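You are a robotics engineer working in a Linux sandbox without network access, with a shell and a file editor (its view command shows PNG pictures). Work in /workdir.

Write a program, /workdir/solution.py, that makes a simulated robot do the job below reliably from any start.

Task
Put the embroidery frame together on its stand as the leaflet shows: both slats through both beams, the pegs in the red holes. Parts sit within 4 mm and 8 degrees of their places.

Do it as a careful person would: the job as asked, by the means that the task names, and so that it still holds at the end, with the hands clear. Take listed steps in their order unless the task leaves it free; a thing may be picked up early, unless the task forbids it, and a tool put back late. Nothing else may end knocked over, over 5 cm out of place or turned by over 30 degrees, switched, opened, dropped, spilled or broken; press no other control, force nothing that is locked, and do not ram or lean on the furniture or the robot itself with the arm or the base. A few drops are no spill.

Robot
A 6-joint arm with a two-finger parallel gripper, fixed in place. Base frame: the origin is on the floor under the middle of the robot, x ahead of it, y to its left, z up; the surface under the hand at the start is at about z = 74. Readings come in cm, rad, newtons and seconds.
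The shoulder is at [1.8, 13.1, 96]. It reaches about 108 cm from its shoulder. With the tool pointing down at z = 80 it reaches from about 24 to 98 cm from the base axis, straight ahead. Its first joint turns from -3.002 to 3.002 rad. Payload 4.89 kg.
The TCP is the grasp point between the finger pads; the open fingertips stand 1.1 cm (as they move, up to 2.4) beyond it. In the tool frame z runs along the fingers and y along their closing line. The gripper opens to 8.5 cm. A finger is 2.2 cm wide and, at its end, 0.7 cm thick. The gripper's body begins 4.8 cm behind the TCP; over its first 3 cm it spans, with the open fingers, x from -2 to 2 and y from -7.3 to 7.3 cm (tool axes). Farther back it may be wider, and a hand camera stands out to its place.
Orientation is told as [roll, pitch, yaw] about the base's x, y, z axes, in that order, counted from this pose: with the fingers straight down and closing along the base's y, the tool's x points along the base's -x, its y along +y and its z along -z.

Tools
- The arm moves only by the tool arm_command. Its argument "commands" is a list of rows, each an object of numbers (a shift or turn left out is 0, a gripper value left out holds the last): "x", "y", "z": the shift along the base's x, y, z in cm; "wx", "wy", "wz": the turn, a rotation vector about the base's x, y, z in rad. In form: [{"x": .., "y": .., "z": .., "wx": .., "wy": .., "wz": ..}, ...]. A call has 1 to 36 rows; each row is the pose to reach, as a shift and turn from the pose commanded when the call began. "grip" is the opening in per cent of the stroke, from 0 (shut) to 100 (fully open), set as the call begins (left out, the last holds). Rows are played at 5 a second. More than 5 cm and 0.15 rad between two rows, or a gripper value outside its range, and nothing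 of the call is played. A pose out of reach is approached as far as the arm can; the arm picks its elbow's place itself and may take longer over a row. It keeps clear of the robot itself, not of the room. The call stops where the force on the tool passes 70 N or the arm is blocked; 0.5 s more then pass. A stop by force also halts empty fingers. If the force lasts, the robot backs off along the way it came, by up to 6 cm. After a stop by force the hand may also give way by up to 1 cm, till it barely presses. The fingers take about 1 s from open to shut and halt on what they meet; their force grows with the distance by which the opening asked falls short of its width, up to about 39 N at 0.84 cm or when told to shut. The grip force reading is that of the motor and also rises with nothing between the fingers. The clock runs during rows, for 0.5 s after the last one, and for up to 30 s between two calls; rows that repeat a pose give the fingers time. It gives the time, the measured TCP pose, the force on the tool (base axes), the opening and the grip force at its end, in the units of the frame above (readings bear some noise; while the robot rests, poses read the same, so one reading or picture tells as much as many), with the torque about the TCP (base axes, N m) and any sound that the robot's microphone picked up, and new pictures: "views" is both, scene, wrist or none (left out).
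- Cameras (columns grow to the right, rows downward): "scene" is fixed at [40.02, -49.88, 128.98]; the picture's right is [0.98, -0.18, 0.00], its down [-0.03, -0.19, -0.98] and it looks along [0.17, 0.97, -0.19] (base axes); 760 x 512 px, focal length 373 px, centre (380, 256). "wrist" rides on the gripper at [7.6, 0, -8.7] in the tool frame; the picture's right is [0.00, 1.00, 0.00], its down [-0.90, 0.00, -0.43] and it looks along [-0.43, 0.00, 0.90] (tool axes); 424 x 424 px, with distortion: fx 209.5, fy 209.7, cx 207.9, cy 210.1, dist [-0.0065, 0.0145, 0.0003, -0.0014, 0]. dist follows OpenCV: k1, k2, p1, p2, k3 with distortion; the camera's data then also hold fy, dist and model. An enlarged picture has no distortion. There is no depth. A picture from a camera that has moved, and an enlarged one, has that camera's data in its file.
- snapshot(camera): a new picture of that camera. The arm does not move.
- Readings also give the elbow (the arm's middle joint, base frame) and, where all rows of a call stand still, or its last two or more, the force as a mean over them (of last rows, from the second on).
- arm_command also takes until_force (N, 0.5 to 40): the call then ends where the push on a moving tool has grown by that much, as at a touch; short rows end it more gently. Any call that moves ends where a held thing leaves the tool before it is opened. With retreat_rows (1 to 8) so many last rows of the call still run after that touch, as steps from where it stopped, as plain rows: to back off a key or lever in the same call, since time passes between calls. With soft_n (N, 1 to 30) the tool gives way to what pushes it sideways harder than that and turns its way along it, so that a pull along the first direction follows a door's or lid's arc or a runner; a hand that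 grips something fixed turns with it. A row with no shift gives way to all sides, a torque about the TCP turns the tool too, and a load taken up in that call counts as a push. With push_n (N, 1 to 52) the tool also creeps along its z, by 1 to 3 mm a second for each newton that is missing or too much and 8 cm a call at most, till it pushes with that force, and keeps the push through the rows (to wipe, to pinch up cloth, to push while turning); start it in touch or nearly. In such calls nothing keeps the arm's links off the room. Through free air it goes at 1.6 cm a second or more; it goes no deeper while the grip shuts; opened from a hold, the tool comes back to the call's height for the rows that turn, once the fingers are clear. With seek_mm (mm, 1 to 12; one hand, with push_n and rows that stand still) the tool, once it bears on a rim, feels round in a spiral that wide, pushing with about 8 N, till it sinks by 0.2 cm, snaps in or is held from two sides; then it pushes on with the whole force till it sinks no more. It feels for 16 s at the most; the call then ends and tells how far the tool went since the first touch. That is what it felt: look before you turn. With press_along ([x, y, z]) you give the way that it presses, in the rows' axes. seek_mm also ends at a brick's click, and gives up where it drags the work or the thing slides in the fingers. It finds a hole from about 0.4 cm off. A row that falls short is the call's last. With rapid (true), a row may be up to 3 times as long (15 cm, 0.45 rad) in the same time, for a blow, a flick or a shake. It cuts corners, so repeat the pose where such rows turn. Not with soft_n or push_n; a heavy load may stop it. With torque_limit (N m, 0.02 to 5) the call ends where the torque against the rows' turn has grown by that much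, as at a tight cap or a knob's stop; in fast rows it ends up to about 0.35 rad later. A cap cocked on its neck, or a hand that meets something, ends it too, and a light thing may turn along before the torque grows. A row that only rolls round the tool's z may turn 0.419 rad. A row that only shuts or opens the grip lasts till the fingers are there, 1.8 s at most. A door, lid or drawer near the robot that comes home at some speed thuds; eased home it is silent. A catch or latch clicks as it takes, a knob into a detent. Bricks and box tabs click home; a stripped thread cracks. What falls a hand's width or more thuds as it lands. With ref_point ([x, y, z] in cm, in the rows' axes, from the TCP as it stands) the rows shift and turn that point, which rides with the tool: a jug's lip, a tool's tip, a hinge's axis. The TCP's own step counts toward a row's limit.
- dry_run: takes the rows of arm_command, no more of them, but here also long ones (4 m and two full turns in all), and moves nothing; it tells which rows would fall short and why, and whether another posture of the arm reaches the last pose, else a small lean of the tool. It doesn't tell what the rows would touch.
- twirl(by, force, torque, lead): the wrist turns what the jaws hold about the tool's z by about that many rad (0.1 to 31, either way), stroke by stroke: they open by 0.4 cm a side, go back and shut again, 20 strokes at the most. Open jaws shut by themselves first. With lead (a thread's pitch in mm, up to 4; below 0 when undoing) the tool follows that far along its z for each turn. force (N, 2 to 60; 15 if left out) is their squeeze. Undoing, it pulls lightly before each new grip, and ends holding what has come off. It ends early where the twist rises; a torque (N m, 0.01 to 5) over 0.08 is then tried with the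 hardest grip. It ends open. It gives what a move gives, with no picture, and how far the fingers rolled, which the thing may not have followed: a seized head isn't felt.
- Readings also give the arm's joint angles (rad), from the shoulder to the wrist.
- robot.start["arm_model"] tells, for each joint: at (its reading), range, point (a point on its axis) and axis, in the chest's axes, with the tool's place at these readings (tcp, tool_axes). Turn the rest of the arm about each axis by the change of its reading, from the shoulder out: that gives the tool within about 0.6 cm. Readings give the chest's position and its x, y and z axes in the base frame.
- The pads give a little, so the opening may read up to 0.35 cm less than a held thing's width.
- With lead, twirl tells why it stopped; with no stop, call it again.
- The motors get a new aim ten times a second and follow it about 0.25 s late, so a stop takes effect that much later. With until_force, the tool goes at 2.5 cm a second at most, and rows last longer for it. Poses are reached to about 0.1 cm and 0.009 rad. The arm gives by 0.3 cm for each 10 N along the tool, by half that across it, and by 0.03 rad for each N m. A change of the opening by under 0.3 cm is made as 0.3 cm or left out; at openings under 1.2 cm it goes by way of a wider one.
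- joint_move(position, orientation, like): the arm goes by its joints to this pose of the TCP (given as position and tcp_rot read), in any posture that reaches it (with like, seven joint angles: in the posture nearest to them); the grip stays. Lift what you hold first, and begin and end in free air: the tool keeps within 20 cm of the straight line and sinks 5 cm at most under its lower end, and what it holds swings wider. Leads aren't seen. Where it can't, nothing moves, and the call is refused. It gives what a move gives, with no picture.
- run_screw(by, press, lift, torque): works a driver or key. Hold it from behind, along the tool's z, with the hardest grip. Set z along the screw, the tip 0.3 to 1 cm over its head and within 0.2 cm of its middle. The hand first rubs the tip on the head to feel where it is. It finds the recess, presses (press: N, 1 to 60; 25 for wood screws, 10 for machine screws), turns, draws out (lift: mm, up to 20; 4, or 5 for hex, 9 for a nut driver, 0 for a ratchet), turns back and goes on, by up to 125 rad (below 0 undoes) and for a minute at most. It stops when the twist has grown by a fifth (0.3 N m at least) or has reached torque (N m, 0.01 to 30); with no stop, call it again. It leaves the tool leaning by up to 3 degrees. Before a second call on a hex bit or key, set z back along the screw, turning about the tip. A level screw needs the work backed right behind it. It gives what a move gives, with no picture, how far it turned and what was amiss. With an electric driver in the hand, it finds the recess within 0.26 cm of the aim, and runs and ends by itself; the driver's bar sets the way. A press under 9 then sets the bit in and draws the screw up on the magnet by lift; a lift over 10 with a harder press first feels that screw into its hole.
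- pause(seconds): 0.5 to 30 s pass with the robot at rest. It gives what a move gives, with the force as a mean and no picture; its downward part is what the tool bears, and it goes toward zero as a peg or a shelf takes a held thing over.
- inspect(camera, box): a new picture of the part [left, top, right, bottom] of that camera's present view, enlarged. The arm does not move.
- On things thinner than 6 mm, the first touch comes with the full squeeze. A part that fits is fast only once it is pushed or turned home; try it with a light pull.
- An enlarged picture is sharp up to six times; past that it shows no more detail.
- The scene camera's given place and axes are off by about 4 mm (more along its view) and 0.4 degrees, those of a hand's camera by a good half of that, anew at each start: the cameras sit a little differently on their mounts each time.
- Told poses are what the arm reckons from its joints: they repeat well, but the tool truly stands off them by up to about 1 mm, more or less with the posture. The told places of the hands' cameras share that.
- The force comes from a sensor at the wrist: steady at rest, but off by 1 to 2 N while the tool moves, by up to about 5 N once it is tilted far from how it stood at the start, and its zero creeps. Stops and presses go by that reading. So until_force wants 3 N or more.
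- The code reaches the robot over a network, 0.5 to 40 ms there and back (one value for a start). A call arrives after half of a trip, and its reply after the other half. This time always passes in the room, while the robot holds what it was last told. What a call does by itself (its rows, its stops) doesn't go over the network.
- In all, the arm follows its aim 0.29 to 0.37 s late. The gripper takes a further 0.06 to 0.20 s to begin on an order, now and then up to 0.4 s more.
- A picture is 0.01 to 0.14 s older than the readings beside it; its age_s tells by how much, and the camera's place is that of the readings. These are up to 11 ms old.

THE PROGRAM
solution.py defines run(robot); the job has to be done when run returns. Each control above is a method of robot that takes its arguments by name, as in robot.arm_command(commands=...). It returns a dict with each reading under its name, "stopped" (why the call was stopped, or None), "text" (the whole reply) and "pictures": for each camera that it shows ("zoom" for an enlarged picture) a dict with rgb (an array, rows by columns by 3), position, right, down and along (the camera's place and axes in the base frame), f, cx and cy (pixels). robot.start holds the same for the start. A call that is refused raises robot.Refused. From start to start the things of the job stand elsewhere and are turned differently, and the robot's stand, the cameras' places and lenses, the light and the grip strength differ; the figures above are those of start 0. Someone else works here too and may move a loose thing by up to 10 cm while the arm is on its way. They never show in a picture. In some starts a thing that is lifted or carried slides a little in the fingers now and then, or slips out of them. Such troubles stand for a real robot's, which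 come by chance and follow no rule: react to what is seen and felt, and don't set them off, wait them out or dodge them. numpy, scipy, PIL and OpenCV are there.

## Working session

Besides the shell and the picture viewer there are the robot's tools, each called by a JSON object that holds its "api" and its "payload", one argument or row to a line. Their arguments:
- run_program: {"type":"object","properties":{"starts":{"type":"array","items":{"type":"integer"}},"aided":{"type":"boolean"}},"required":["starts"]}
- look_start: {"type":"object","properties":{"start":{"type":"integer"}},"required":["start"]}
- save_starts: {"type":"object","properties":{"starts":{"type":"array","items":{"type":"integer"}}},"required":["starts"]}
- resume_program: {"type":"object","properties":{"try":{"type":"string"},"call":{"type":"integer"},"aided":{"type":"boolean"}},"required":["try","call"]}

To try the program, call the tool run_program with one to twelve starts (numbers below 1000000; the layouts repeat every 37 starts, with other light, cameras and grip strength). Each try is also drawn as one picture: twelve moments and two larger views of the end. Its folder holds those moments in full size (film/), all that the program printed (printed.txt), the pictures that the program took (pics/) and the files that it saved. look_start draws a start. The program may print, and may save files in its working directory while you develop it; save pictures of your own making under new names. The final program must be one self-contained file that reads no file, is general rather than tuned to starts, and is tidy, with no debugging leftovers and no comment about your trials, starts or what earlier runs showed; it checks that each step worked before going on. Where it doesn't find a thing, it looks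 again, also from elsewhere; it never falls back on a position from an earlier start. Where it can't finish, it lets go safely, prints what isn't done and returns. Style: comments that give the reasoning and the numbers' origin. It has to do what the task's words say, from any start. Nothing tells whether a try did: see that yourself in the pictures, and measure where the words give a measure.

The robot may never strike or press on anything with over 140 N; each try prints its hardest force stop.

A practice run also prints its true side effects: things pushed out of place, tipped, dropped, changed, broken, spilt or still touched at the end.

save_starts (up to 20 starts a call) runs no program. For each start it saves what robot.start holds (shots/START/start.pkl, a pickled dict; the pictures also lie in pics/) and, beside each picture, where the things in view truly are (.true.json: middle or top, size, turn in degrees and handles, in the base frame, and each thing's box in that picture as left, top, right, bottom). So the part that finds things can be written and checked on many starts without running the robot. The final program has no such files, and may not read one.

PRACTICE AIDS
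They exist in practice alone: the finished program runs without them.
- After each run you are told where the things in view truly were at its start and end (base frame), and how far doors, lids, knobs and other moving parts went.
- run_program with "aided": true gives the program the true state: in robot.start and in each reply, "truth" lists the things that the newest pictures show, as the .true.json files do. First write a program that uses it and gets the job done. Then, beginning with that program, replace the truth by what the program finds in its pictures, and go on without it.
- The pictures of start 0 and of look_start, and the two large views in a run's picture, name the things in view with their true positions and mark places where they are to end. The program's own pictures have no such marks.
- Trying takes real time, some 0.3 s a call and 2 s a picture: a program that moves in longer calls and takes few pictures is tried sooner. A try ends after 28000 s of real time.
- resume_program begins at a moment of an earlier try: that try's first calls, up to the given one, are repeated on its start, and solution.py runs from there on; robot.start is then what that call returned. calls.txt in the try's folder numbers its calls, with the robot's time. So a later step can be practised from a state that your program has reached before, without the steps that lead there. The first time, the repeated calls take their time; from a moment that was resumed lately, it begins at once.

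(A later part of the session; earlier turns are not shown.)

```bash
cd /workdir && cat src/60_plans.py
```

```text
# ----------------------------------------------------------------------------
# Choosing how to take a part
# ----------------------------------------------------------------------------

SLAT_START = 25.8       # a slat this far out of its place has its tip just before the first beam
SLAT_REAR = -12.4       # fingers that hold a slat here are still outside the frame when it is home
SNUG = 0.12             # the least room that the fingers are given
# Costs only rank the choices: a grip from straight above, with room all round, costs 0.
DETOUR = 4.4            # what it costs to lay a part by and take it anew


class Hold:
    """A way to hold a part that lies along x, with the tool's pose in the part's axes.

    The pads sit at along and aside, with their lowest corner at depth. The fingers lean
    forward by pitch and sideways by roll, and come askew by skew (degrees; 90 is end to end).
    """

    def __init__(self, shape, cost, along, depth, pitch, roll=0, skew=0, aside=0.0):
        self.cost, self.along = cost, along
        self.width = np.ptp(shape.bounds[:, int(abs(skew) != 90)])
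        pitch, roll, skew, askew = np.radians([pitch, roll, skew, (skew + 45) % 90 - 45])
        fingers, forward = np.sin(pitch) * EX - np.cos(pitch) * UP, np.cos(pitch) * EX + np.sin(pitch) * UP
        # The last 2.2 cm of a pad are a square; this is its middle.
        middle = (depth + 1.1 * (np.cos(pitch) + abs(np.sin(pitch)))) * UP
        tool = pose(middle - (fingertip(self.width) - 1.1) * fingers,
                    np.c_[forward, np.cross(fingers, forward), fingers])
        self.tool = pose((along, aside, 0), rot(roll * EX) @ rot(skew * UP)) @ tool
        self.span = self.width / np.cos(askew) + 2.2 * abs(np.tan(askew))


def by_cost(holds):
    return sorted(holds, key=lambda hold: hold.cost)


# Holds that will do for fitting. A beam is taken near its middle. A slat is taken at its
# rear end; if that would start out of reach, farther forward, and the grip is shifted
# on the way. A peg is taken by its head with the fingers leaning toward the pin, so
# that they still point downward once it is stood up.
FITTING_HOLDS = {
    BEAM: by_cost(Hold(BEAM, abs(along) / 4 + abs(pitch) / 20 + 2 * (depth > 0), along, depth, pitch)
                  for along in (0, -3, 3, -6, 6) for depth in (-0.25, 0.55) for pitch in (0, 15, -15, 30)),
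    SLAT: by_cost(Hold(SLAT, abs(pitch) / 10 + 4 * (depth + 0.9) + (along > SLAT_REAR), along, depth, pitch)
                  for along in (SLAT_REAR, -6) for depth in (-0.9, -0.6, -0.28)
                  for pitch in (0, 10, -10, 20, -20, -28)),
    PEG: by_cost(Hold(PEG, abs(pitch - 50) / 10 + 3 * (along < -2), along, -0.56, pitch)
                 for along in (-2.0, -2.4) for pitch in (50, 43, 57, 36)),
}

# Holds that only serve to bring a part to where it can be taken properly.
FETCHING_HOLDS = {
    shape: by_cost(Hold(shape, abs(along - centre) / 5 + abs(pitch) / 25 + abs(roll) / 10 + abs(skew) % 180 / 10 + k,
                        along, depth, pitch, roll, skew)
                   for along in alongs for k, depth in enumerate(depths) for pitch in (0, 20, -20, 40, -40)
                   for roll in rolls for skew in skews)
    for shape, centre, alongs, depths, rolls, skews in (
        (BEAM, 0, (0, -5, 5, -9, 9), (-0.25, 0.55), (0, 10, -10, 20, -20), (0,)),
        (SLAT, 0, (0, -5, 5, -12.4, 12.4), (-0.9, -0.5, -0.28), (0, 10, -10, 20, -20, 28, -28), (0,)),
        (PEG, -1.5, (-1.5, -0.5, -2.5), (-0.56, -0.3, -0.12), (0, 7, -7, 14, -14), (0, 25, -25)),
        (TOPPLED_BEAM, 0, (0, -5, 5), (0.55,), (0, 10, -10, 20, -20), (0, 180)),
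        (SLAT_ON_EDGE, 0, (0, -5, 5, -9, 9), (0.0,), (0, 10, -10, 20, -20), (0, 180)))}

# A peg that has rolled up against something leaves no room at its side, but at its ends.
FETCHING_HOLDS[PEG] = by_cost(FETCHING_HOLDS[PEG] + [
    Hold(PEG, 3 + abs(aside) + abs(pitch) / 25, (PEG_PIN - PEG_HEAD) / 2, -0.5, pitch, 0, skew, aside)
    for aside in (0, 0.7, -0.7) for pitch in (0, 20, -20, 40, -40) for skew in (90, -90)])


def lying_frames(part):
    """The poses of a part that look alike and that a hold may be counted from."""
    if part.shape is PEG and abs(part.axis[2]) > 0.8:
        return [nudged(part.pose, (0, 0, 0, turn, 0, 0)) for turn in np.radians(np.arange(0, 360, 30))]
    if part.shape is PEG:
        side = unit(np.cross(UP, part.axis))
        return [pose(part.position, np.c_[part.axis, side, np.cross(part.axis, side)])]
    return [part.pose] + [reversed_ends(part.pose)] * (part.shape not in RIGHTED)


def goal_frames(shape, goal, side):
    """The poses that fill a place. The hand comes to a peg's hole from inside the frame."""
    if shape is PEG:
        return [nudged(goal, (0, 0, 0, np.pi * (side > 0) + turn, 0, 0))
                for turn in np.radians([0, 15, -15, 28, -28, 40, -40])]
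    return [goal, reversed_ends(goal)]


Plan = collections.namedtuple("Plan", "cost frame hold gap way_out goal")


@contextlib.contextmanager
def supposed(part, place):
    """Reckon for a while as if a part lay elsewhere."""
    here, part.pose = part.pose, place
    try:
        yield
    finally:
        part.pose = here


def cost_of(plan):
    return plan.cost if plan else np.inf


def crowding(room):
    """What it costs to work with little room."""
    return 4 * max(0.75 - room, 0) if room > SNUG else np.inf


def straining(tool):
    """What it costs to work near the end of the arm's reach."""
    return 0.3 * max(4 - Posture(tool).spare, 0)


def ways_out(bench, part):
    """Lists of motions after which a part can be lifted: one under the frame is levelled and drawn out."""
    if not bench.is_covered(part):
        return [[]]
    level, found = bench.levelled(part), {}
    raising = level @ inverse(part.pose)
    with supposed(part, level):
        for way, length in bench.slides(part, (2.5, 4, 7, 10, 14, 18, 23, 28)):
            with supposed(part, shifted(level, (length - 1.0) * way)):
                if not bench.is_covered(part):
                    found.setdefault(tuple(way), [raising, shifted(raising, length * way)])
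    return list(found.values())


def ways_to_take(bench, part, hold, exits=([],)):
    """A plan, as yet without a goal, for each way round that a hold can be had and one of the exits followed."""
    for frame in lying_frames(part):
        tool, shut, (room, gap) = frame @ hold.tool, bulk(hold.span), (-np.inf, None)
        if Posture(tool).spare < 0.5:
            continue
        for play in (0.8, 0.5, 0.25):
            opening = hold.span + 2 * play
            if room < play:
                room, gap = max((room, gap), (min(play, bench.room_down(tool, bulk(opening), [part])), opening))
        # On the way out and up the fingers are shut, and may not catch on anything either.
        for motions in exits if room > SNUG else ():
            stops = [tool] + [motion @ tool for motion in motions]
            path = [step for a, b in zip(stops, stops[1:]) for step in straight(a, b, 0.8)]
            if min(bench.room_along(path, shut, [part]), bench.room_down(stops[-1], shut, [part])) >= 0:
                cost = hold.cost + crowding(room) + straining(tool) + 2 * bench.failures_at(tool)
                yield Plan(cost, frame, hold, gap, [motion @ frame for motion in motions], None)
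                break


def cost_to_leave(bench, part, hold, goal, run_up=0.0):
    """What it costs to bring a held part to its goal, lengthwise for the last run_up, and let go."""
    hand, start = bulk(hold.span + 1.0), shifted(goal @ hold.tool, -run_up * goal[:3, 0])
    tool = shifted(goal @ hold.tool, (SLAT_REAR - hold.along) * bool(run_up) * goal[:3, 0])
    room = bench.room_down(tool, hand, [part])
    if run_up and room > SNUG:
        room = min(room, *(bench.room(step, hand, [part]) for step in straight(start, tool, 3.0)))
    if run_up == SLAT_START and room > SNUG:
        room = min(room, bench.room_down(start, bulk(hold.span, SLAT, inverse(hold.tool)), [part]))
    return crowding(room) + max(straining(tool), straining(start)) + 2 * bench.failures_at(start)


def plan_fitting(bench, part, goals):
    """The best way to take a part and fit it, or None."""
    best, threaded = None, bench.slot_of(part)
    exits = [[bench.levelled(part) @ inverse(part.pose)] * (part.shape is SLAT)] if threaded else ways_out(bench, part)
    for hold in FITTING_HOLDS.get(part.shape, []) if exits else []:
        if hold.cost >= cost_of(best):
            break
        ways = sorted(ways_to_take(bench, part, hold, exits), key=cost_of)
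        for way, goal in itertools.product(ways if threaded else ways[:1], goals):
            run_up = SLAT_START * (part.shape is SLAT)
            if threaded and way.frame[:3, 0] @ goal[:3, 0] < 0:
                continue
            if threaded and run_up:     # it can only slide on from where it is
                run_up = (goal[:3, 3] - way.frame[:3, 3]) @ goal[:3, 0]
                if run_up < hold.along - SLAT_REAR - 1:
                    continue
            cost = way.cost + cost_to_leave(bench, part, hold, goal, run_up)
            if cost < cost_of(best):
                best = way._replace(cost=cost, goal=goal)
    return best


def least_cost(bench, part, goals):
    """What fitting would cost if the part lay as handily as can be."""
    least = np.inf
    for hold, goal in itertools.product(FITTING_HOLDS[part.kind], goals):
        if hold.cost < least:
            least = min(least, hold.cost + cost_to_leave(bench, part, hold, goal, SLAT_START * (part.kind is SLAT)))
    return least


def plan_fetching(bench, part, goals=(), limit=np.inf):
    """A way to lay a part by, where fitting it then costs less than the limit; or None."""
    ways, exits = [], [] if part.shape is BEAM and bench.slot_of(part) else ways_out(bench, part)
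    for hold in FETCHING_HOLDS[part.shape] if exits else []:
        if len(ways) >= 4 and hold.cost >= ways[3].cost:
            break
        ways = sorted(ways + list(ways_to_take(bench, part, hold, exits)), key=cost_of)
    for spot in itertools.islice(bench.free_spots(part), 300 * bool(ways)):
        way = next((way for way in ways[:4] if cost_to_leave(bench, part, way.hold, spot) < 1), None)
        with supposed(part, spot):
            if way and (not goals or part.shape in RIGHTED or cost_of(plan_fitting(bench, part, goals)) < limit):
                return way._replace(goal=spot)
    return None


def ways_to_push(bench, part, way, length):
    """(opening, start, end) of the tool for pushing a part straight along, low down, with the fingertips."""
    body = apply(part.pose, part.shape.filling)
    target = np.r_[body.mean(0)[:2], body[:, 2].min() + 0.25]
    for aside, lean, quarters in itertools.product((0, 1, -1), (0, 0.5, -0.5, 0.85, 1.05), range(4)):
        # Leaning far, the lower finger of an open hand is a blade that reaches under the frame.
        gap = FULL_GAP if lean > 0.6 and quarters % 2 else 0.0
        hand, rotation = bulk(gap), rot(-lean * EY) @ rot(quarters * np.pi / 2 * UP) @ DOWN
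        heights = hand[:, :3] @ rotation[2]
        edge = hand[heights < heights.min() + 0.1, :3].mean(0)
        # Along a wall, the hand keeps a little to the other side and leans that way.
        rotation = rot(bearing(way) * UP) @ rot(-0.25 * aside * EX) @ rotation
        touch = pose(target + aside * 0.7 * np.cross(UP, way) + abs(aside) * 0.25 * UP - rotation @ edge, rotation)
        while part.gap_to(apply(touch, hand[:, :3])).min() < 0.1:
            touch = shifted(touch, -0.2 * way)
        end = shifted(touch, length * way)
        for start in (shifted(touch, -back * way) for back in (0.5, 2, 4, 7)):
            if bench.room_along([end] + straight(end, start, 0.8), hand, [part], SNUG) < 0:
                break
            if bench.room_down(start, hand, (), SNUG) > 0 and not bench.failures_at(start):
                yield gap, start, end


def plan_shoving(bench, part):
    """For a part that the fingers cannot get round: a push that frees it, or at least shifts it; or None."""
    best = None
    for way, length in bench.slides(part, () if bench.slot_of(part) else (1.2, 2.2, 3.5, 6, 10)):
        if depth_in(bench.table, part.spine() + length * way).min() > 4:
            push = next(ways_to_push(bench, part, way, length), None)
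            best = push or best
            with supposed(part, shifted(part.pose, (length - 0.7) * way)):
                if push and not bench.is_covered(part) and any(
                        any(ways_to_take(bench, part, hold)) for hold in FETCHING_HOLDS[part.shape][:60]):
                    return push
    return best
```

```bash
cd /workdir && cat src/50_bench.py
```

```text
# ----------------------------------------------------------------------------
# The bench: where things are, and where there is room
# ----------------------------------------------------------------------------

HEADROOM = TABLE_Z + 10.5       # above the finished frame (9 cm) and whatever lies about
ROBOT_BODY = Thing(Shape("robot", BLOCK.patches, [((-25, 22), (-25, 25), (0, 115))]), pose())

# A place in the frame is a shape, an end of the stand (x) and a side of it (y).
PLACES = ([(BEAM, 0, side) for side in (-1, 1)] + [(SLAT, end, 0) for end in (-1, 1)]
          + [(PEG, end, side) for end in (-1, 1) for side in (-1, 1)])


def on_table(radius, angle):
    """A point at the table's level, by its distance and bearing from the arm's base."""
    return SHOULDER + radius * heading(angle) + (TABLE_Z - SHOULDER[2]) * UP


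def bulk(gap, shape=None, in_hand=None):
    """Balls in the tool's axes for the hand, and for a part in it."""
    hand = hand_balls(round(min(gap, FULL_GAP), 1))
    if shape is None:
        return hand
    return np.vstack([hand, np.c_[apply(in_hand, shape.filling), np.zeros(len(shape.filling))]])


def lowest(tool, balls):
    return (apply(tool, balls[:, :3])[:, 2] - balls[:, 3]).min()


def above(tool, balls):
    """The pose straight above at which the hand is clear of all low things."""
    return shifted(tool, max(HEADROOM - lowest(tool, balls), 0) * UP)


def depth_in(hull, points):
    """How far inside an outline on the table each point lies."""
    return -(points[:, :2] @ hull.equations[:, :2].T + hull.equations[:, 2]).max(1)


def coincide(a, b):
    """Whether two things take up so much of the same room that they have to be one."""
    return np.mean(a.gap_to(b.spine()) < 0.4) > 0.3


def is_gone(view, part):
    """Whether a view shows a part's place, but not the part."""
    points = part.spine()
    labels = view.label_at(view.project(points))
    shown = ~np.isin(labels, (HAND, OTHER))     # the seams between two colours are neither
    for other in view.things:
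        shown &= (other.entry(view.eye, points) > 1) | (other is part)
    colours = [patch.colour for patch in part.shape.patches]
    return shown.mean() > 0.6 and np.isin(labels[shown], colours).mean() < 0.4


class Bench:
    def __init__(self):
        self.fixtures, self.loose = [], []
        self.fitted = {}                # the part in each filled place
        self.green = np.zeros(MAP_CELLS.shape[:2], np.uint8)
        self.table = self.fence = None
        self.misses = []                # poses of the tool that were tried in vain

    @property
    def settled(self):
        return self.fixtures + list(self.fitted.values())

    @property
    def things(self):
        return self.settled + self.loose

    @property
    def stand(self):
        return next((thing for thing in self.fixtures if thing.shape is STAND), None)

    def map_table(self, views):
        """Note where bare table shows. Walls may stand right behind it, so the arm keeps over it."""
        bare = (from_above(views, TABLE_Z) == GREEN).astype(np.uint8)
        self.green |= cv2.morphologyEx(bare, cv2.MORPH_OPEN, np.ones((5, 5)))
        self.table = ConvexHull(MAP_CELLS[self.green > 0])
        self.fence = ConvexHull(np.vstack([self.table.points[self.table.vertices], (SHOULDER + circle(50))[:, :2]]))

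    def study(self, views):
        self.map_table(views)
        # What was known stands, unless something else matches the views better.
        fixtures = self.fixtures + find_fixtures(views)
        for thing in fixtures:
            thing.share = fit([thing], views, RESTING)
            if thing.shape is STAND and thing.axis @ (thing.position - SHOULDER) < 0:
                thing.pose = reversed_ends(thing.pose)      # its x is counted away from the robot
        self.fixtures = list({thing.shape: thing for thing in sorted(fixtures, key=lambda thing: thing.share)}.values())
        for view in views:
            self.note_parts(view)
        for view in views:
            self.note_strays(view)

    def in_reach(self, part):
        away = np.hypot(*(part.position - SHOULDER)[:2])
        return depth_in(self.table, part.spine()).max() > -3 and away < ARM_LENGTH + HAND_LENGTH + 5

    def is_missing(self, kind):
        known = sum(thing.kind is kind and thing.share > SURE for thing in self.things)
        return known < sum(place[0] is kind for place in PLACES)

    def note_strays(self, view):
        """While a bar is missing, look for one that is partly hidden or lies on the wrong side."""
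        missing = [kind for kind in (BEAM, SLAT) if self.is_missing(kind)]
        if missing:
            found = find_parts(view, self.things, guessers=[lone_ring_guesses] * (SLAT in missing))
            for part in filter(self.in_reach, found + find_by_wood(view, self.things + found, missing)):
                self.loose = [old for old in self.loose if not coincide(old, part) or old.share > part.share]
                if not any(coincide(old, part) for old in self.things):
                    self.loose.append(part)
        view.things = self.things

    def note_parts(self, view, least=LIKELY):
        """Bring the loose parts up to date with a view; gives those that it shows."""
        found = list(filter(self.in_reach, find_parts(view, self.settled, least)))
        kept, stale = [], []
        for old in self.loose:
            twins = [new for new in found if coincide(old, new)]
            if not twins and not is_gone(view, old):
                kept.append(old)
            elif len(twins) == 1 and distance(old.pose, twins[0].pose) < 3 and (
                    old.share * old.sharpness > twins[0].share * twins[0].sharpness) and (
                    distance(old.pose, twins[0].pose) < 0.8 or old.shape is PEG and old.share > twins[0].share):
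                kept.append(old)        # it has not moved, and was seen better before
                stale += twins
        self.loose = kept + [part for part in found if part not in stale]
        return found

    def goal(self, place):
        """The pose of the part in a place, from what carries it as that truly lies."""
        shape, end, side = place
        if shape is BEAM:
            return self.stand.pose @ pose((0, side * CRADLE_Y, CRADLE_FLOOR + BEAM_HALF[2]))
        if shape is SLAT:
            a, b = (apply(self.pose_in((BEAM, 0, k)), end * SLOT_X * EX) for k in (-1, 1))
            return flat_pose((a + b) / 2, bearing(b - a))
        return self.pose_in((SLAT, end, 0)) @ upright((side * RING_X, 0, SLAT_HALF[2]))

    def pose_in(self, place):
        return self.fitted[place].pose if place in self.fitted else self.goal(place)

    def is_pierced(self, part):
        """Whether this is a beam with a loose slat in it."""
        return part.shape is BEAM and any(other.shape is SLAT and part.gap_to(other.spine()).min() < -0.5
                                          for other in self.loose)

    def sits_in(self, part, place, views):
        """Measure a part from the pose that it should have, and tell whether it is there."""
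        shape, end, _ = place
        goal, wanted = part.pose, apply(part.pose, shape.filling)
        part.share = fit([part], views, ANYHOW)
        shift = part.position - goal[:3, 3]
        # A slat that hangs in a beam tips it in its cradles; it falls back as the slat is raised.
        if part.share > SURE and abs(part.pose[2, 1]) > 0.04 and np.linalg.norm(shift) < 0.9 and self.is_pierced(part):
            part.pose = shifted(goal, (shift @ goal[:3, 0]) * goal[:3, 0])
            return True
        # A slat's height is hard to judge, but outside its slots it would be 2 cm higher or lower.
        rise = np.abs(apply(part.pose, shape.filling) - wanted)[:, 2].max()
        if part.share < SURE or rise > (1.0 if shape is SLAT else 0.35):
            return False
        # Its height being as it should be, it is measured best as resting there.
        part.pose, part.slack = shifted(goal, shift * (1, 1, 0)), STANDING if shape is PEG else RESTING
        fit([part], views, part.slack)
        # The task allows 4 mm. Till it is pegged, a slat also has to leave its red holes free of the
        # beams. A part that was found wanting has to do better, or a near miss would pass by turns.
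        doubt = 0.07 * (place not in self.fitted)
        unpegged = shape is SLAT and not any((PEG, end, side) in self.fitted for side in (-1, 1))
        return (np.linalg.norm(apply(part.pose, shape.filling) - wanted, axis=1).max() < 0.35 - doubt
                and not (unpegged and abs((part.position - goal[:3, 3]) @ part.axis) > 0.27 - doubt))

    def review(self, views):
        """Note which places the views show filled; gives the parts that have left theirs.

        Beams carry slats and slats carry pegs, so each kind is judged only once the one before is complete.
        """
        amiss = {}
        for shape in (BEAM, SLAT, PEG):
            places = [place for place in PLACES if place[0] is shape]
            for place in places:
                part = Thing(shape, self.goal(place), ANYHOW)
                others = [thing for thing in self.things if thing.kind is not shape or not coincide(thing, part)]
                for view in views:
                    view.things = others
                if self.sits_in(part, place, views):
                    self.fitted[place] = part
                    self.loose = [thing for thing in self.loose if thing in others]
                elif place in self.fitted:
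                    amiss[place] = part
            if amiss or not all(place in self.fitted for place in places):
                break
        return amiss

    def slot_of(self, part):
        """The place to which a bar is tied: a slat by the slot it is in, a beam by slats in it; or None."""
        for place in PLACES[:4]:
            if place[0] is part.shape and place not in self.fitted:
                line = apply(inverse(self.goal(place)), part.spine(with_ends=True))
                off, at_beam = np.hypot(*line[:, 1:].T), np.abs(np.abs(line[:, 0]) - CRADLE_Y) < BEAM_HALF[1] + 0.2
                if part.shape is BEAM and any(other[0] is SLAT for other in self.fitted) and off.max() < 3:
                    return place
                if part.shape is SLAT and (at_beam & (off < 0.8)).any():
                    return place
        return None

    def hindrances(self, part, place):
        """Loose parts to be moved first: those that lie on this one, and those that it would come to cover."""
        shadow = Thing(place[0], shifted(self.goal(place), -CRADLE_FLOOR * UP))
        for other in self.loose:
            spine = other.spine()
            lies_on = part.gap_to(spine - (other.shape.bounds[1, 2] + 0.4) * UP).min() < 0 < part.gap_to(spine).min()
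            lies_below = place[0] is not PEG and shadow.gap_to(spine).min() < (4 if other.shape is PEG else 2)
            if other is not part and (lies_on or lies_below):
                yield other

    def is_covered(self, part):
        """Whether the frame reaches over a part, so that lifting that would lift the frame."""
        rises = np.arange(2 * part.shape.bounds[1, 2] + 0.2, 8, 0.6)
        column = (apply(part.pose, part.shape.filling) + rises[:, None, None] * UP).reshape(-1, 3)
        return abs(part.axis[2]) < 0.8 and any(thing.gap_to(column).min() < -0.1 for thing in self.fitted.values())

    def levelled(self, part):
        """The pose of a part once it is raised to lie level: true in its slot, or just clear of the ground."""
        place = self.slot_of(part)
        if place:
            goal = self.goal(place)
            along = goal[:3, 0] * np.sign(goal[:3, 0] @ part.axis)
            middle = goal[:3, 3] + ((part.position - goal[:3, 3]) @ along) * along
        else:
            along, ground = heading(bearing(part.axis)), ground_under(part.spine(), self.fixtures).max()
            middle = np.r_[part.position[:2], ground + part.shape.bounds[1, 2] + 0.25]
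        return pose(middle, turn_between(part.axis, along) @ part.pose[:3, :3])

    def slides(self, part, lengths):
        """(direction, length) of the level shifts that a part has room for, the shortest first."""
        body, threaded = apply(part.pose, part.shape.filling) + 0.2 * UP, self.slot_of(part)
        around = [part] + [self.fitted[place] for place in PLACES[:2] if threaded and place in self.fitted]
        turns = np.linspace(0, 2 * np.pi, 2 if threaded else 8 if part.shape is PEG else 4, endpoint=False)
        for length, turn in itertools.product(lengths, turns):
            way = heading(bearing(part.axis) + turn)
            swept = (body + np.linspace(0.5, length, 8)[:, None, None] * way).reshape(-1, 3)
            if self.gaps(swept, around).min() > -0.1:
                yield way, length

    def failures_at(self, tool):
        return sum(distance(tool, other) < 1.5 and angle_between(tool, other) < 0.2 for other in self.misses)

    def gaps(self, points, without=(), horizon=9.0):
        """Each point's distance from the nearest thing or wall, as far as the horizon."""
        gaps = np.minimum(horizon, depth_in(self.fence, points))
        for thing in self.things + [ROBOT_BODY]:
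            if thing not in without:
                own = apply(inverse(thing.pose), points)
                near = ((own > thing.shape.bounds[0] - horizon) & (own < thing.shape.bounds[1] + horizon)).all(1)
                # The leaflet is thin card and only roughly measured: it gets a wider berth.
                gaps[near] = np.minimum(gaps[near], thing.gap_to(points[near]) - 1.0 * (thing.shape is LEAFLET))
        return gaps

    def room(self, tool, balls, without=(), spare=0.5):
        """The least distance of hand and wrist from anything; -1 if they cannot be there."""
        posture = Posture(tool)
        if posture.spare < spare or min(lowest(tool, balls), lowest(pose(), posture.balls)) < TABLE_Z:
            return -1.0
        return min((self.gaps(apply(tool, balls[:, :3]), without, 7.5) - balls[:, 3]).min(),
                   (self.gaps(posture.balls[:, :3], without) - posture.balls[:, 3]).min())

    def room_along(self, tools, balls, without=(), least=0.0):
        """The least room at these poses; it is not looked into further once there is too little."""
        room = np.inf
        for tool in tools:
            room = min(room, self.room(tool, balls, without))
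            if room < least:
                return -1.0
        return room

    def room_down(self, tool, balls, without=(), least=0.0):
        """The least room on the way straight down to a pose, in steps no thicker than a slat."""
        return self.room_along([tool] + straight(tool, above(tool, balls), 0.8), balls, without, least)

    def route(self, start, goal, balls, middle=None):
        """A free way between two poses above the low things: direct, higher, or drawn in; or None.

        A part that slips has to land on the table, so the way bulges outward where that
        keeps the middle of a held part (given in the tool's axes) farther from the edge.
        """
        a, b = round_base(start), round_base(goal)

        def through(stops):
            return [tool for leg in zip([a] + stops, stops + [b]) for tool in swing(*leg)]

        def risk(out):
            points = np.array([apply(tool, middle) for tool in [start] + through(bulges[out])])
            return out / 4 - min(depth_in(self.table, points).min(), 12)

        bulges = {out: [(a + b) / 2 + np.r_[out, np.zeros(5)]] * (out > 0) for out in (0, 5, 10, 15)}
        detours = [bulges[out] for out in ([0] if middle is None else sorted(bulges, key=risk))]
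        detours += [[np.r_[min(p[0], radius), p[1], max(a[2], b[2]) + rise, p[3:]] for p in (a, b)]
                    for rise in (0, 6, 14, 24) for radius in (110, 88, 80, 68, 55)]
        spare = min(0.7, Posture(start).spare, Posture(goal).spare) - 0.2
        margin = min(1.1, self.room(start, balls, (), spare), self.room(goal, balls, (), spare)) - 0.1
        return next((path for path in map(through, detours) if all(
            lowest(tool, balls) > HEADROOM - 0.5 and self.room(tool, balls, (), spare) > margin
            for tool in path)), None)

    def free_spots(self, part):
        """Where a part can be laid by: a slat across the beams, else on bare table in easy reach."""
        # A bar that lies on the wrong side is set on its lower edge, well past its tipping point.
        _, half_width, half_height = part.shape.bounds[1]
        roll = np.arctan2(half_width, half_height) + 0.2 if part.shape in RIGHTED else 0.0
        lying = pose((half_width * np.sin(roll) + half_height * np.cos(roll)) * UP, rot(roll * EX))
        if part.kind is SLAT and all((BEAM, 0, side) in self.fitted for side in (-1, 1)):
            for x, way in itertools.product((0, -3, 3), (-1, 1)):
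                yield self.stand.pose @ flat_pose((x, 0, BEAM_TOP), way * np.pi / 2) @ lying
        spots = [on_table(radius, angle) for radius in range(52, 86, 4) for angle in np.arange(-np.pi, np.pi, 0.06)]
        spots.sort(key=lambda spot: np.linalg.norm(spot - part.position))
        # The margin is for the fingers, and for a peg that rolls a little; on a crowded table less has to do.
        for margin in (5, 3):
            bare = cv2.erode(self.green, np.ones((margin + 2, margin + 2)))
            for spot, turn in itertools.product(spots, (0.6, -0.6, 1.2, -1.2, 1.9, -1.9, 2.6, -2.6)):
                place = flat_pose(spot, bearing(spot - SHOULDER) + turn) @ lying
                line = Thing(part.shape, place).spine()
                cells = np.rint(line[:, :2]).astype(int) + MAP_HALF
                if (bare[cells[:, 0], cells[:, 1]].all() and self.gaps(line, [part]).min() > margin
                        and min(self.stand.gap_to(line).min(), depth_in(self.table, line).min()) > 2 * margin):
                    yield place
```

```bash
cd /workdir && cat src/70_job.py
```

```text
# ----------------------------------------------------------------------------
# The job
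# ----------------------------------------------------------------------------

FIRM = 8.0          # N; more than any part weighs or rubs, for moves on which nothing should be met
MAX_TROUBLES = 25   # each of the eight parts may go wrong three times

# How far a held part may have slid. A peg's distance from the camera is hard to judge,
# for its round sides gleam, so that is left as the table gave it.
IN_HAND = {BEAM: (1.0, 0.3, 0.5, 0.03, 0.1, 0.03), SLAT: (1.0, 0.3, 0.5, 0.05, 0.1, 0.03),
           PEG: (0.5, 0.2, 1e-3, 1e-4, 1e-4, 0.1)}


def viewpoints(target, away, spin, slant):
    """Poses from which the camera looks at a point: from above at a slant, then more and more outward."""
    upright_camera = rot(np.arccos(CAMERA[2, 2]) * EY) @ DOWN
    for turn, tilt in itertools.product((0, 0.8, -0.8), (0, 0.2, 0.4, 0.6, 0.8, 1.0)):
        rotation = (rot(slant) @ rot(bearing(target - SHOULDER) * UP) @ rot(-tilt * EY)
                    @ rot(wrapped(spin + turn) * UP) @ upright_camera)
        yield pose(target - rotation @ (CAMERA[:3, 3] + away * CAMERA[:3, 2]), rotation)


class Job:
    def __init__(self, robot):
        self.arm, self.bench = Arm(robot), Bench()
        self.home = round_base(self.arm.pose)[1]    # the bearing at which the table lies
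        self.calibrated = False
        self.troubles = 0

    # ---- moving about ----

    def load(self):
        arm = self.arm
        return bulk(arm.gap, arm.held.shape, arm.in_hand) if arm.held else bulk(FULL_GAP)

    def rise(self):
        if not self.arm.feel(above(self.arm.aim, self.load()), force=FIRM):
            raise Trouble("the hand caught on something on its way up")

    def travel(self, goal):
        """Rise, and swing over to above the goal; an empty hand opens on the way."""
        arm = self.arm
        self.rise()
        path = self.bench.route(arm.aim, above(goal, self.load()), self.load(), arm.held and arm.in_hand[:3, 3])
        if path is None:
            raise Trouble("there is no free way")
        if not arm.follow(path, gap=None if arm.held else FULL_GAP):
            self.bench.misses.append(goal)
            raise Trouble("the arm was stopped on its way")

    def bring(self, place, pace=GUARDED, force=TOUCH):
        """Move the held part straight to a pose; True if nothing was met."""
        return self.arm.feel(place @ inverse(self.arm.in_hand), pace, force)

    # ---- looking ----

    def viewpoint(self, target, away, spin=0.0, slant=np.zeros(3)):
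        """A free pose to look from, or None; the slant (a rotation vector) is lessened where room is short."""
        return next((tool for share in (1.0, 0.5, 0.0) for tool in viewpoints(target, away, spin, share * slant)
                     if self.bench.room(tool, self.load()) > 2 and lowest(tool, self.load()) > HEADROOM
                     and not self.bench.failures_at(tool)), None)

    def look(self, target, away, radius, *how):
        """A picture of a ball round the target."""
        tool = self.viewpoint(target, away, *how)
        if tool is None:
            raise Trouble("there is no room to look from")
        self.travel(tool)
        return self.arm.picture(self.bench.things, target, radius)

    def scan(self, *how, least=LIKELY):
        """Look, and bring the bench up to date with what shows."""
        view = self.look(*how)
        self.bench.map_table([view])
        self.bench.note_parts(view, least)
        self.bench.note_strays(view)
        return view

    def survey(self):
        """Sweep the camera over the table, to either side for as long as the table goes on."""
        arm, views = self.arm, []
        # From here the picture spans the table from 35 cm out to beyond reach. Each
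        # further survey stands a little elsewhere, to see behind what hid something.
        radius, height, lean = ((55, 115, -0.08), (66, 111, 0.12), (48, 108, -0.2))[self.troubles % 3]
        for way in (1, -1):
            for step in range(way < 0, 8):
                angle = self.home + 0.33 * (way * step + (0, 0.3, -0.3, 0.5)[self.troubles % 4])
                if step:
                    ahead = [on_table(r, angle + way * a)
                             for r in range(50, 100, 4) for a in np.linspace(-0.04, 0.2, 5)]
                    if max((view.label_at(view.project(ahead)) == GREEN).mean() for view in views) < 0.1:
                        break
                lookout = np.array([radius, angle, height, 0, lean, 0])
                if self.bench.fence is not None:
                    self.travel(from_base(*lookout))
                elif not arm.follow(swing(round_base(arm.aim), lookout), gap=FULL_GAP):
                    raise Trouble("the arm was stopped on its way")
                views.append(arm.picture([]))
        self.bench.study(views)
        if not self.calibrated:
            self.calibrate()
            self.bench.loose = []
            self.bench.study(views)
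        if self.bench.stand is None:
            raise Trouble("the stand is not to be seen")

    def calibrate(self):
        """Views of one bar from all sides and from near and far tell how the camera truly sits."""
        bars = [part for part in self.bench.loose if part.shape is not PEG and part.slack is RESTING]
        if not bars:
            raise Trouble("no beam or slat is to be seen")
        bar = min(bars, key=lambda part: abs(np.hypot(*(part.position - SHOULDER)[:2]) - 60))
        views = [self.look(bar.position, away, 19, spin)
                 for away, spin in ((42, -2.5), (26, -1.3), (34, 0), (26, 1.3), (42, 2.5))]
        fit([bar], views, RESTING, ROUGHLY + (0.1, 0.1), self.arm.lens)
        if min(fit([bar], [view], (1e-3,) * 6, (0.1,)) for view in views) < SURE:
            self.arm.lens.seat = CAMERA
            raise Trouble(f"the views of the {bar.shape.name} do not agree")
        self.calibrated = True

    def look_closely(self, part):
        """The part as near views show it, with what lies around it; None if it is not there."""
        bench, (away, radius) = self.bench, (26, 14) if part.shape is PEG else (30, 20)
        for spin in (0, 1.3):
            view = self.scan(part.position, away, radius, spin)
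            near = [other for other in bench.loose if other.kind is part.kind and distance(other.pose, part.pose) < 4]
            if not near:
                return None
            part, views = min(near, key=lambda other: distance(other.pose, part.pose)), [view]
            part.share = fit([part], views, part.slack)
            if part.share < 0.9 or part.slack is ANYHOW or part.shape in RIGHTED or self.troubles > 2:
                # How high it lies, how it leans and where its strip is shows only from its two sides.
                along = heading(bearing(part.axis) + spin * (part.shape is PEG))
                views += [self.look(part.position, away, radius, spin, k * along) for k in (0.65, -0.65)]
                part.share = fit([part], views, part.slack, ROUGHLY[1:] + (0.1,))
                if part.share < 0.8:
                    refit_freely(part, views)
                if part.shape is TOPPLED_BEAM and blue_on_side(views, part, -1) > blue_on_side(views, part, 1):
                    part.pose = reversed_ends(part.pose)
            if part.share > SURE:
                # From one side alone, it may have been noted twice, at different heights.
                for other in [other for other in bench.loose if other is not part and other.kind is part.kind]:
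                    if coincide(other, part) or part.shape is not PEG and any(is_gone(view, other) for view in views):
                        bench.loose.remove(other)
                return part
        bench.loose.remove(part)
        return None

    def seek(self, kind, likely):
        """While a part is missing, look from nearer: at a likely place, into the frame, all over the table."""
        bench, stand, turn = self.bench, self.bench.stand, 0.3 * (self.troubles % 3 - 1)
        spots = [on_table(radius, angle) for radius in (55, 80) for angle in np.arange(-np.pi, np.pi, 0.3) + turn / 3]
        spots = sorted((spot for spot in spots if depth_in(bench.table, spot[None])[0] > -5),
                       key=lambda spot: np.linalg.norm(spot - likely))
        sights = [(spot, turn) for spot in [likely * (1, 1, 0) + TABLE_Z * UP] + spots]
        sights[1:1] = [(stand.position + 2 * UP, 0, 0.75 * heading(bearing(stand.axis) + turn + side * np.pi / 2))
                       for side in range(4)]
        for target, *how in sights:
            if bench.is_missing(kind) and self.viewpoint(target, 33, *how) is not None:
                # Anything red of about a peg's size is worth a closer look now.
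                self.scan(target, 33, 24, *how, least=0.15 if kind is PEG else LIKELY)
                for part in list(bench.loose):
                    if part.kind is kind and part.share < SURE and part in bench.loose:
                        self.look_closely(part)

    def check_frame(self):
        """Measure the stand and what is in it, from above and at a slant; again if anything seems amiss."""
        bench, views = self.bench, []
        middle = bench.stand.position + CRADLE_FLOOR * UP
        for spin, slant in ((0, 0), (1.3, 0.45), (-1.3, -0.45)):
            views.append(self.look(middle, 36, 20, spin, slant * heading(bearing(bench.stand.axis) + 0.5)))
            if fit([bench.stand], views, RESTING, ROUGHLY) < LIKELY:
                raise Trouble("the stand is not where it was")
            if len(views) > 1 and not (amiss := bench.review(views)):
                return
        for place, part in amiss.items():
            del bench.fitted[place]
            if part.share > LIKELY:
                bench.loose.append(part)
        raise Trouble(f"a {part.shape.name} does not sit in its place")

    def measure(self, part, slack):
        """Correct the pose of the part before or in the fingers."""
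        things = self.bench.things + [part] * (part is self.arm.held)
        view = self.arm.picture(things, *((part.position, 4.0) if part.shape is PEG else ()))
        # Of a bar that was shifted lengthwise, half of the outline still matches.
        least = SURE if part.shape in (BEAM, SLAT) else LIKELY
        if all(fit([part], [view], freedom, ROUGHLY[1:] + (0.1,)) < least for freedom in (slack, ANYHOW)):
            raise Trouble(f"the {part.shape.name} is not where it was")
        return view

    def gauge(self):
        """Measure how the held part sits in the fingers by now, and see that the stand is still below."""
        arm = self.arm
        view = self.measure(arm.held, IN_HAND[arm.held.shape])
        arm.in_hand = inverse(arm.pose) @ arm.held.pose
        labels = view.label_at(view.project(apply(self.bench.stand.pose, STAND.filling)))
        if (labels == GREEN).sum() > 0.15 * (labels != HAND).sum() + 100:
            raise Trouble("the stand is not where it was")

    # ---- taking and leaving ----

    def close_on(self, part, hold):
        arm = self.arm
        arm.set_gap(0)
        if abs(arm.gap - hold.width) > 0.4:
            raise Trouble(f"the fingers did not close on the {part.shape.name}")
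        arm.held, arm.in_hand = part, inverse(arm.pose) @ part.pose

    def take(self, part, plan):
        # Height and lean are left as measured from several sides; one picture cannot better them.
        arm, slack = self.arm, RESTING if part.slack is ANYHOW else part.slack
        part.pose = plan.frame
        self.travel(part.pose @ plan.hold.tool)
        self.measure(part, slack)
        tool = part.pose @ plan.hold.tool
        if distance(part.pose, plan.frame) > 0.8:
            raise Trouble(f"the {part.shape.name} has moved")
        self.bench.misses.append(tool)      # till it has worked
        # A touch within the last 3 mm is the fingertips meeting what the part lies on.
        if not arm.feel(tool, gap=plan.gap):
            if distance(arm.pose, tool) > 0.3:
                raise Trouble(f"the fingers met something above the {part.shape.name}")
            arm.feel(shifted(arm.aim, 0.12 * UP), force=FIRM)
        self.measure(part, slack)
        if distance(part.pose @ plan.hold.tool, arm.pose) > 0.6:
            raise Trouble(f"the {part.shape.name} has moved")
        self.close_on(part, plan.hold)
        self.bench.loose.remove(part)
        for place in plan.way_out:
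            if not self.bring(place, force=FIRM):
                raise Trouble(f"the {part.shape.name} is caught in the frame")
            self.gauge()
        self.bench.misses.pop()

    def release(self):
        part, self.arm.held = self.arm.held, None
        part.slack, part.sharpness = ANYHOW, 0.0    # it may settle; any view of it is better than this
        self.arm.set_gap(self.arm.gap + 1.0)
        return part

    def lay_by(self, spot):
        """Set the held part down on a free spot."""
        self.travel(spot @ inverse(self.arm.in_hand))
        if self.bring(shifted(spot, 0.8 * UP)):
            self.bring(shifted(spot, -0.3 * UP), CREEP)
        part = self.release()
        if part.shape in RIGHTED:       # it tips over as the lower finger is drawn from under it
            self.arm.feel(nudged(self.arm.aim, (0, 0, -3.5, 0, 0, 0)), force=FIRM)
            self.scan(spot[:3, 3], 34, 24)
        else:
            part.pose, part.slack = spot, RESTING
            self.bench.loose.append(part)

    def let_go(self):
        """Leave the hand empty and above everything, whatever it was doing."""
        arm, bench = self.arm, self.bench
        if arm.held and bench.slot_of(arm.held):
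            # A slat stays in the beams if they bear its middle; otherwise it is drawn out.
            out = (arm.held.position - bench.stand.position) @ arm.held.axis
            if abs(out) > CRADLE_Y:
                self.bring(shifted(arm.held.pose, (np.sign(out) * SLAT_START - out) * arm.held.axis), force=FIRM)
        if arm.held and (bench.slot_of(arm.held) or bench.is_covered(arm.held)):
            bench.loose.append(self.release())
        if arm.held:
            self.rise()
            for spot in bench.free_spots(arm.held):
                if bench.room_down(spot @ inverse(arm.in_hand), bulk(arm.gap + 1.0)) > 0.5:
                    self.lay_by(spot)
                    break
        if arm.held:
            arm.feel(shifted(arm.aim, (TABLE_Z - lowest(arm.aim, self.load())) * UP))
            self.release()
        elif lowest(arm.aim, bulk(arm.gap)) < HEADROOM - 0.5:
            arm.set_gap(max(arm.gap, arm.opening))
        self.rise()

    # ---- fitting ----

    def lay_beam(self, plan, _):
        """A cradle is only 2 mm longer than the beam: one end goes in first and feels for its wall."""
        arm, goal, tilt = self.arm, plan.goal, np.radians(3)
        along, across = goal[:3, 0], goal[:3, 1]
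        low_edge = BEAM_HALF * (1, 0, -1)
        if self.bench.slot_of(arm.held):    # with slats through it, it is raised no more than it has to be
            hover = CRADLE_WALL + 0.4
        else:
            hover = 3.5
            self.travel(goal @ inverse(arm.in_hand))
        for aside in (0, 0.15, -0.15, 0.3, -0.3):
            self.bring(shifted(goal, hover * UP), force=FIRM)
            self.gauge()
            tilted = shifted(swung(goal, apply(goal, low_edge), tilt * across),
                             0.6 * UP - 0.35 * along + aside * across)
            if self.bring(shifted(tilted, 1.0 * UP)) and self.bring(tilted, CREEP):
                arm.feel(shifted(arm.aim, 0.9 * along), CREEP)
                arm.feel(swung(arm.aim, apply(arm.held.pose, low_edge), -tilt * across), CREEP)
                if self.bring(shifted(arm.held.pose, (goal[2, 3] - 0.7 - arm.held.position[2]) * UP), CREEP):
                    break       # there is nothing under it
                # With an end on a wall it would be higher; from a wall's chamfer it slides in.
                if arm.held.position[2] < goal[2, 3] + 0.45:
                    return
            arm.feel(shifted(arm.aim, 1.5 * UP), force=FIRM)
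        raise Trouble("the beam does not go into its cradle")

    def enter_slot(self, before):
        """Push the slat's tip into the slot that lies just ahead of this pose."""
        arm, along, tip = self.arm, before[:3, 0], SLAT_HALF[0] * EX
        pivot = apply(before, tip - 2 * CRADLE_Y * EX)      # where the other beam may hold it
        # The slot's middle is 1 mm above that of a slat that rests in it. If the tip is
        # blocked there, it is tried a little higher, lower, and to either side.
        for up, aside in ((0.1, 0), (0.35, 0), (-0.2, 0), (0.1, 0.35), (0.1, -0.35), (0.65, 0), (-0.5, 0)):
            aim = swung(before, pivot, (aside * UP - up * before[:3, 1]) / (2 * CRADLE_Y))
            if not self.bring(aim, force=FIRM):
                break       # to go on would shift the stand
            # The arm's angles are good to 0.005 rad, which is over 1 mm at the tip.
            trim = apply(aim, tip) - apply(arm.held.pose, tip)
            if np.linalg.norm(trim) < 0.4:
                aim = shifted(aim, trim)
                self.bring(aim, force=FIRM)
            went_on = self.bring(shifted(aim, 2.5 * along), 2 * CREEP, 1.5 * TOUCH)
            self.gauge()
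            gained = (arm.held.position - before[:3, 3]) @ along
            if went_on and gained > 1.8 and self.bench.slot_of(arm.held):
                return
            arm.feel(shifted(arm.aim, -(gained + 0.1) * along), force=FIRM)
        raise Trouble("the slat does not go into its slot")

    def thread_slat(self, plan, _):
        """Push the slat through one beam and the other, till it stands out evenly."""
        arm, goal, along = self.arm, plan.goal, plan.goal[:3, 0]

        def still_out():
            return (goal[:3, 3] - arm.held.position) @ along

        if not self.bench.slot_of(arm.held):
            start = shifted(goal, -SLAT_START * along)
            self.travel(start @ inverse(arm.in_hand))
            self.gauge()
            if not self.bring(start):
                raise Trouble("something lies in the slat's way")
            self.gauge()
        for mouth in (SLAT_START, SLAT_START - 2 * CRADLE_Y):
            if still_out() > mouth - 2.5:
                self.enter_slot(shifted(goal, -mouth * along))
        if plan.hold.along > SLAT_REAR:     # both beams bear it by now
            slat = self.release()
            if not arm.feel(shifted(arm.aim, (SLAT_REAR - plan.hold.along) * along)):
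                raise Trouble("the fingers caught on the slat")
            self.close_on(slat, plan.hold)
        if not self.bring(goal, force=FIRM):
            raise Trouble("the slat sticks in the beams")
        self.gauge()
        self.bring(shifted(arm.held.pose, still_out() * along), CREEP, FIRM)

    def pin_to_hole(self, slat, side):
        """With the pin's tip resting on the slat, one picture tells how far off the hole is."""
        peg, hole, seen = self.arm.held, (side * RING_X, 0, SLAT_HALF[2]), Thing(SLAT, slat.pose)
        view = self.arm.picture([thing for thing in self.bench.things if thing is not slat] + [peg], peg.position, 4.0)
        if fit([seen], [view], (1.0, 1.0, 1e-3, 1e-4, 1e-4, 1e-4)) < LIKELY:
            return np.zeros(3)
        points = [apply(seen.pose, hole), apply(peg.pose, PEG_PIN * EX)]
        return np.subtract(*view.on_plane(view.project(points), points[0][2]))

    def set_peg(self, plan, place):
        """Lower the pin into its hole; the height at which it is stopped tells what it met."""
        arm, goal, (_, end, side) = self.arm, plan.goal, place
        slat = self.bench.fitted[SLAT, end, 0]
        inward = -side * slat.axis
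        self.travel(goal @ inverse(arm.in_hand))
        if not self.bring(shifted(goal, (PEG_PIN + 0.9) * UP)):
            raise Trouble("something stands over the red hole")
        aim = goal
        for attempt in range(8):
            self.gauge()
            self.bring(shifted(aim, (PEG_PIN + 0.5) * UP), force=FIRM)
            # A firm push lets the pin's chamfer slide into a hole that it only half meets.
            if self.bring(shifted(aim, -0.8 * UP), CREEP, FIRM):
                break       # there is nothing under it
            # The head passes the beam by half a millimetre. If it lands on it, the pin is
            # 4 mm deep in the hole already and can draw the slat inward. That height is
            # too near to that of a pin on the slat to tell them apart, so both are drawn.
            for _ in range(3):
                if 0.4 < arm.held.position[2] - goal[2, 3] < PEG_PIN + 0.3:
                    arm.feel(shifted(arm.aim, 0.12 * inward + 0.05 * UP), CREEP)
                    arm.feel(shifted(arm.aim, (goal[2, 3] - 0.3 - arm.held.position[2]) * UP), CREEP)
            if arm.held.position[2] - goal[2, 3] < 0.4:
                return
            miss = self.pin_to_hole(slat, side)
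            if arm.held.position[2] - goal[2, 3] > PEG_PIN + 0.6 or np.linalg.norm(miss) > 1.5:
                break
            if np.linalg.norm(miss) < 0.1 or attempt > 3:
                miss = miss + 0.15 * heading(2.4 * attempt)
            aim = pose(arm.held.position + miss + (goal[2, 3] - arm.held.position[2]) * UP, goal[:3, :3])
            arm.feel(shifted(arm.aim, (goal[2, 3] + PEG_PIN + 0.9 - arm.held.position[2]) * UP), force=FIRM)
        raise Trouble("the peg does not go into its hole")

    def fetch(self, part, goals=(), limit=np.inf):
        """Lay a part by, if there is a way to; tells whether there was."""
        plan = plan_fetching(self.bench, part, goals, limit)
        if plan:
            self.take(part, plan)
            self.lay_by(plan.goal)
        return plan is not None

    def shove(self, part):
        """Push a part out of a tight spot, if there is a way to; tells whether there was."""
        arm, plan = self.arm, plan_shoving(self.bench, part)
        if plan:
            gap, start, end = plan
            self.travel(start)
            self.bench.misses.append(start)
            self.bench.loose.remove(part)
            if arm.feel(start, gap=gap):
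                arm.feel(end, 2 * CREEP, FIRM)
                arm.feel(start, force=FIRM)
            self.scan(part.position + (end - start)[:3, 3] / 2, 30, 24)
        return plan is not None

    def work_on(self, part, place, goals):
        """Fit a part, or do one thing that has to come before that; False if neither can be done."""
        bench = self.bench
        for other in list(bench.hindrances(part, place)):
            other = self.look_closely(other)
            if other is None or other in bench.hindrances(part, place) and self.fetch(other):
                return True
        part = self.look_closely(part)
        if part is None:
            return True     # the choice is made anew without it
        if bench.slot_of(part) not in (None, place):
            return False
        if bench.is_pierced(part):      # it may be in its place after all, and only tipped
            self.check_frame()
            if part not in bench.loose:
                return True
        # If another part sticks in the place and could not be got at, this one may be what is in the way.
        if any(bench.slot_of(other) == place for other in bench.loose if other is not part):
            return self.fetch(part)
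        plan, limit = plan_fitting(bench, part, goals), least_cost(bench, part, goals) + DETOUR
        if cost_of(plan) > limit and self.fetch(part, goals, limit - 1):
            return True
        if plan is None:
            return self.fetch(part, goals) or self.shove(part)
        self.take(part, plan)
        {BEAM: self.lay_beam, SLAT: self.thread_slat, PEG: self.set_peg}[part.shape](plan, place)
        bench.fitted[place] = self.release()
        self.check_frame()
        return True

    def advance(self, place):
        """Come a step nearer to filling a place, with the handiest part that lends itself."""
        bench, (shape, _, side) = self.bench, place
        goals = goal_frames(shape, bench.goal(place), side)

        def effort(part):
            return (bench.slot_of(part) != place, part.share < SURE, len(list(bench.hindrances(part, place))),
                    cost_of(plan_fitting(bench, part, goals)))

        if not any(part.kind is shape for part in bench.loose):
            self.seek(shape, bench.stand.position)
        parts = sorted((part for part in bench.loose if part.kind is shape), key=effort)
        if not any(self.work_on(part, place, goals) for part in parts):
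            raise Trouble(f"no {shape.name} is to be had")

    def carry_on(self):
        """Take up the job from what is seen now."""
        self.let_go()
        self.survey()
        dropped, self.arm.dropped = self.arm.dropped, None
        if dropped:     # unseen, it might lie in the way
            self.seek(dropped.kind, dropped.position)
        self.check_frame()
        for place in PLACES:
            for _ in range(8):
                if place not in self.bench.fitted:
                    self.advance(place)
            if place not in self.bench.fitted:
                raise Trouble(f"no {place[0].name} could be brought to hand")


def run(robot):
    job = Job(robot)
    while job.troubles < MAX_TROUBLES:
        try:
            job.carry_on()
            break
        except Exception as trouble:    # a refused call or an unreadable picture as well
            print(f"Looking again, for {trouble}.")
            job.troubles += 1
    try:
        job.let_go()
    except Exception as trouble:
        print(f"The hand could not be drawn back: {trouble}.")
    missing = [place[0].name for place in PLACES if place not in job.bench.fitted]
    print(f"Not done; still to be fitted: {', '.join(missing)}." if missing else "The frame is put together.")
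```

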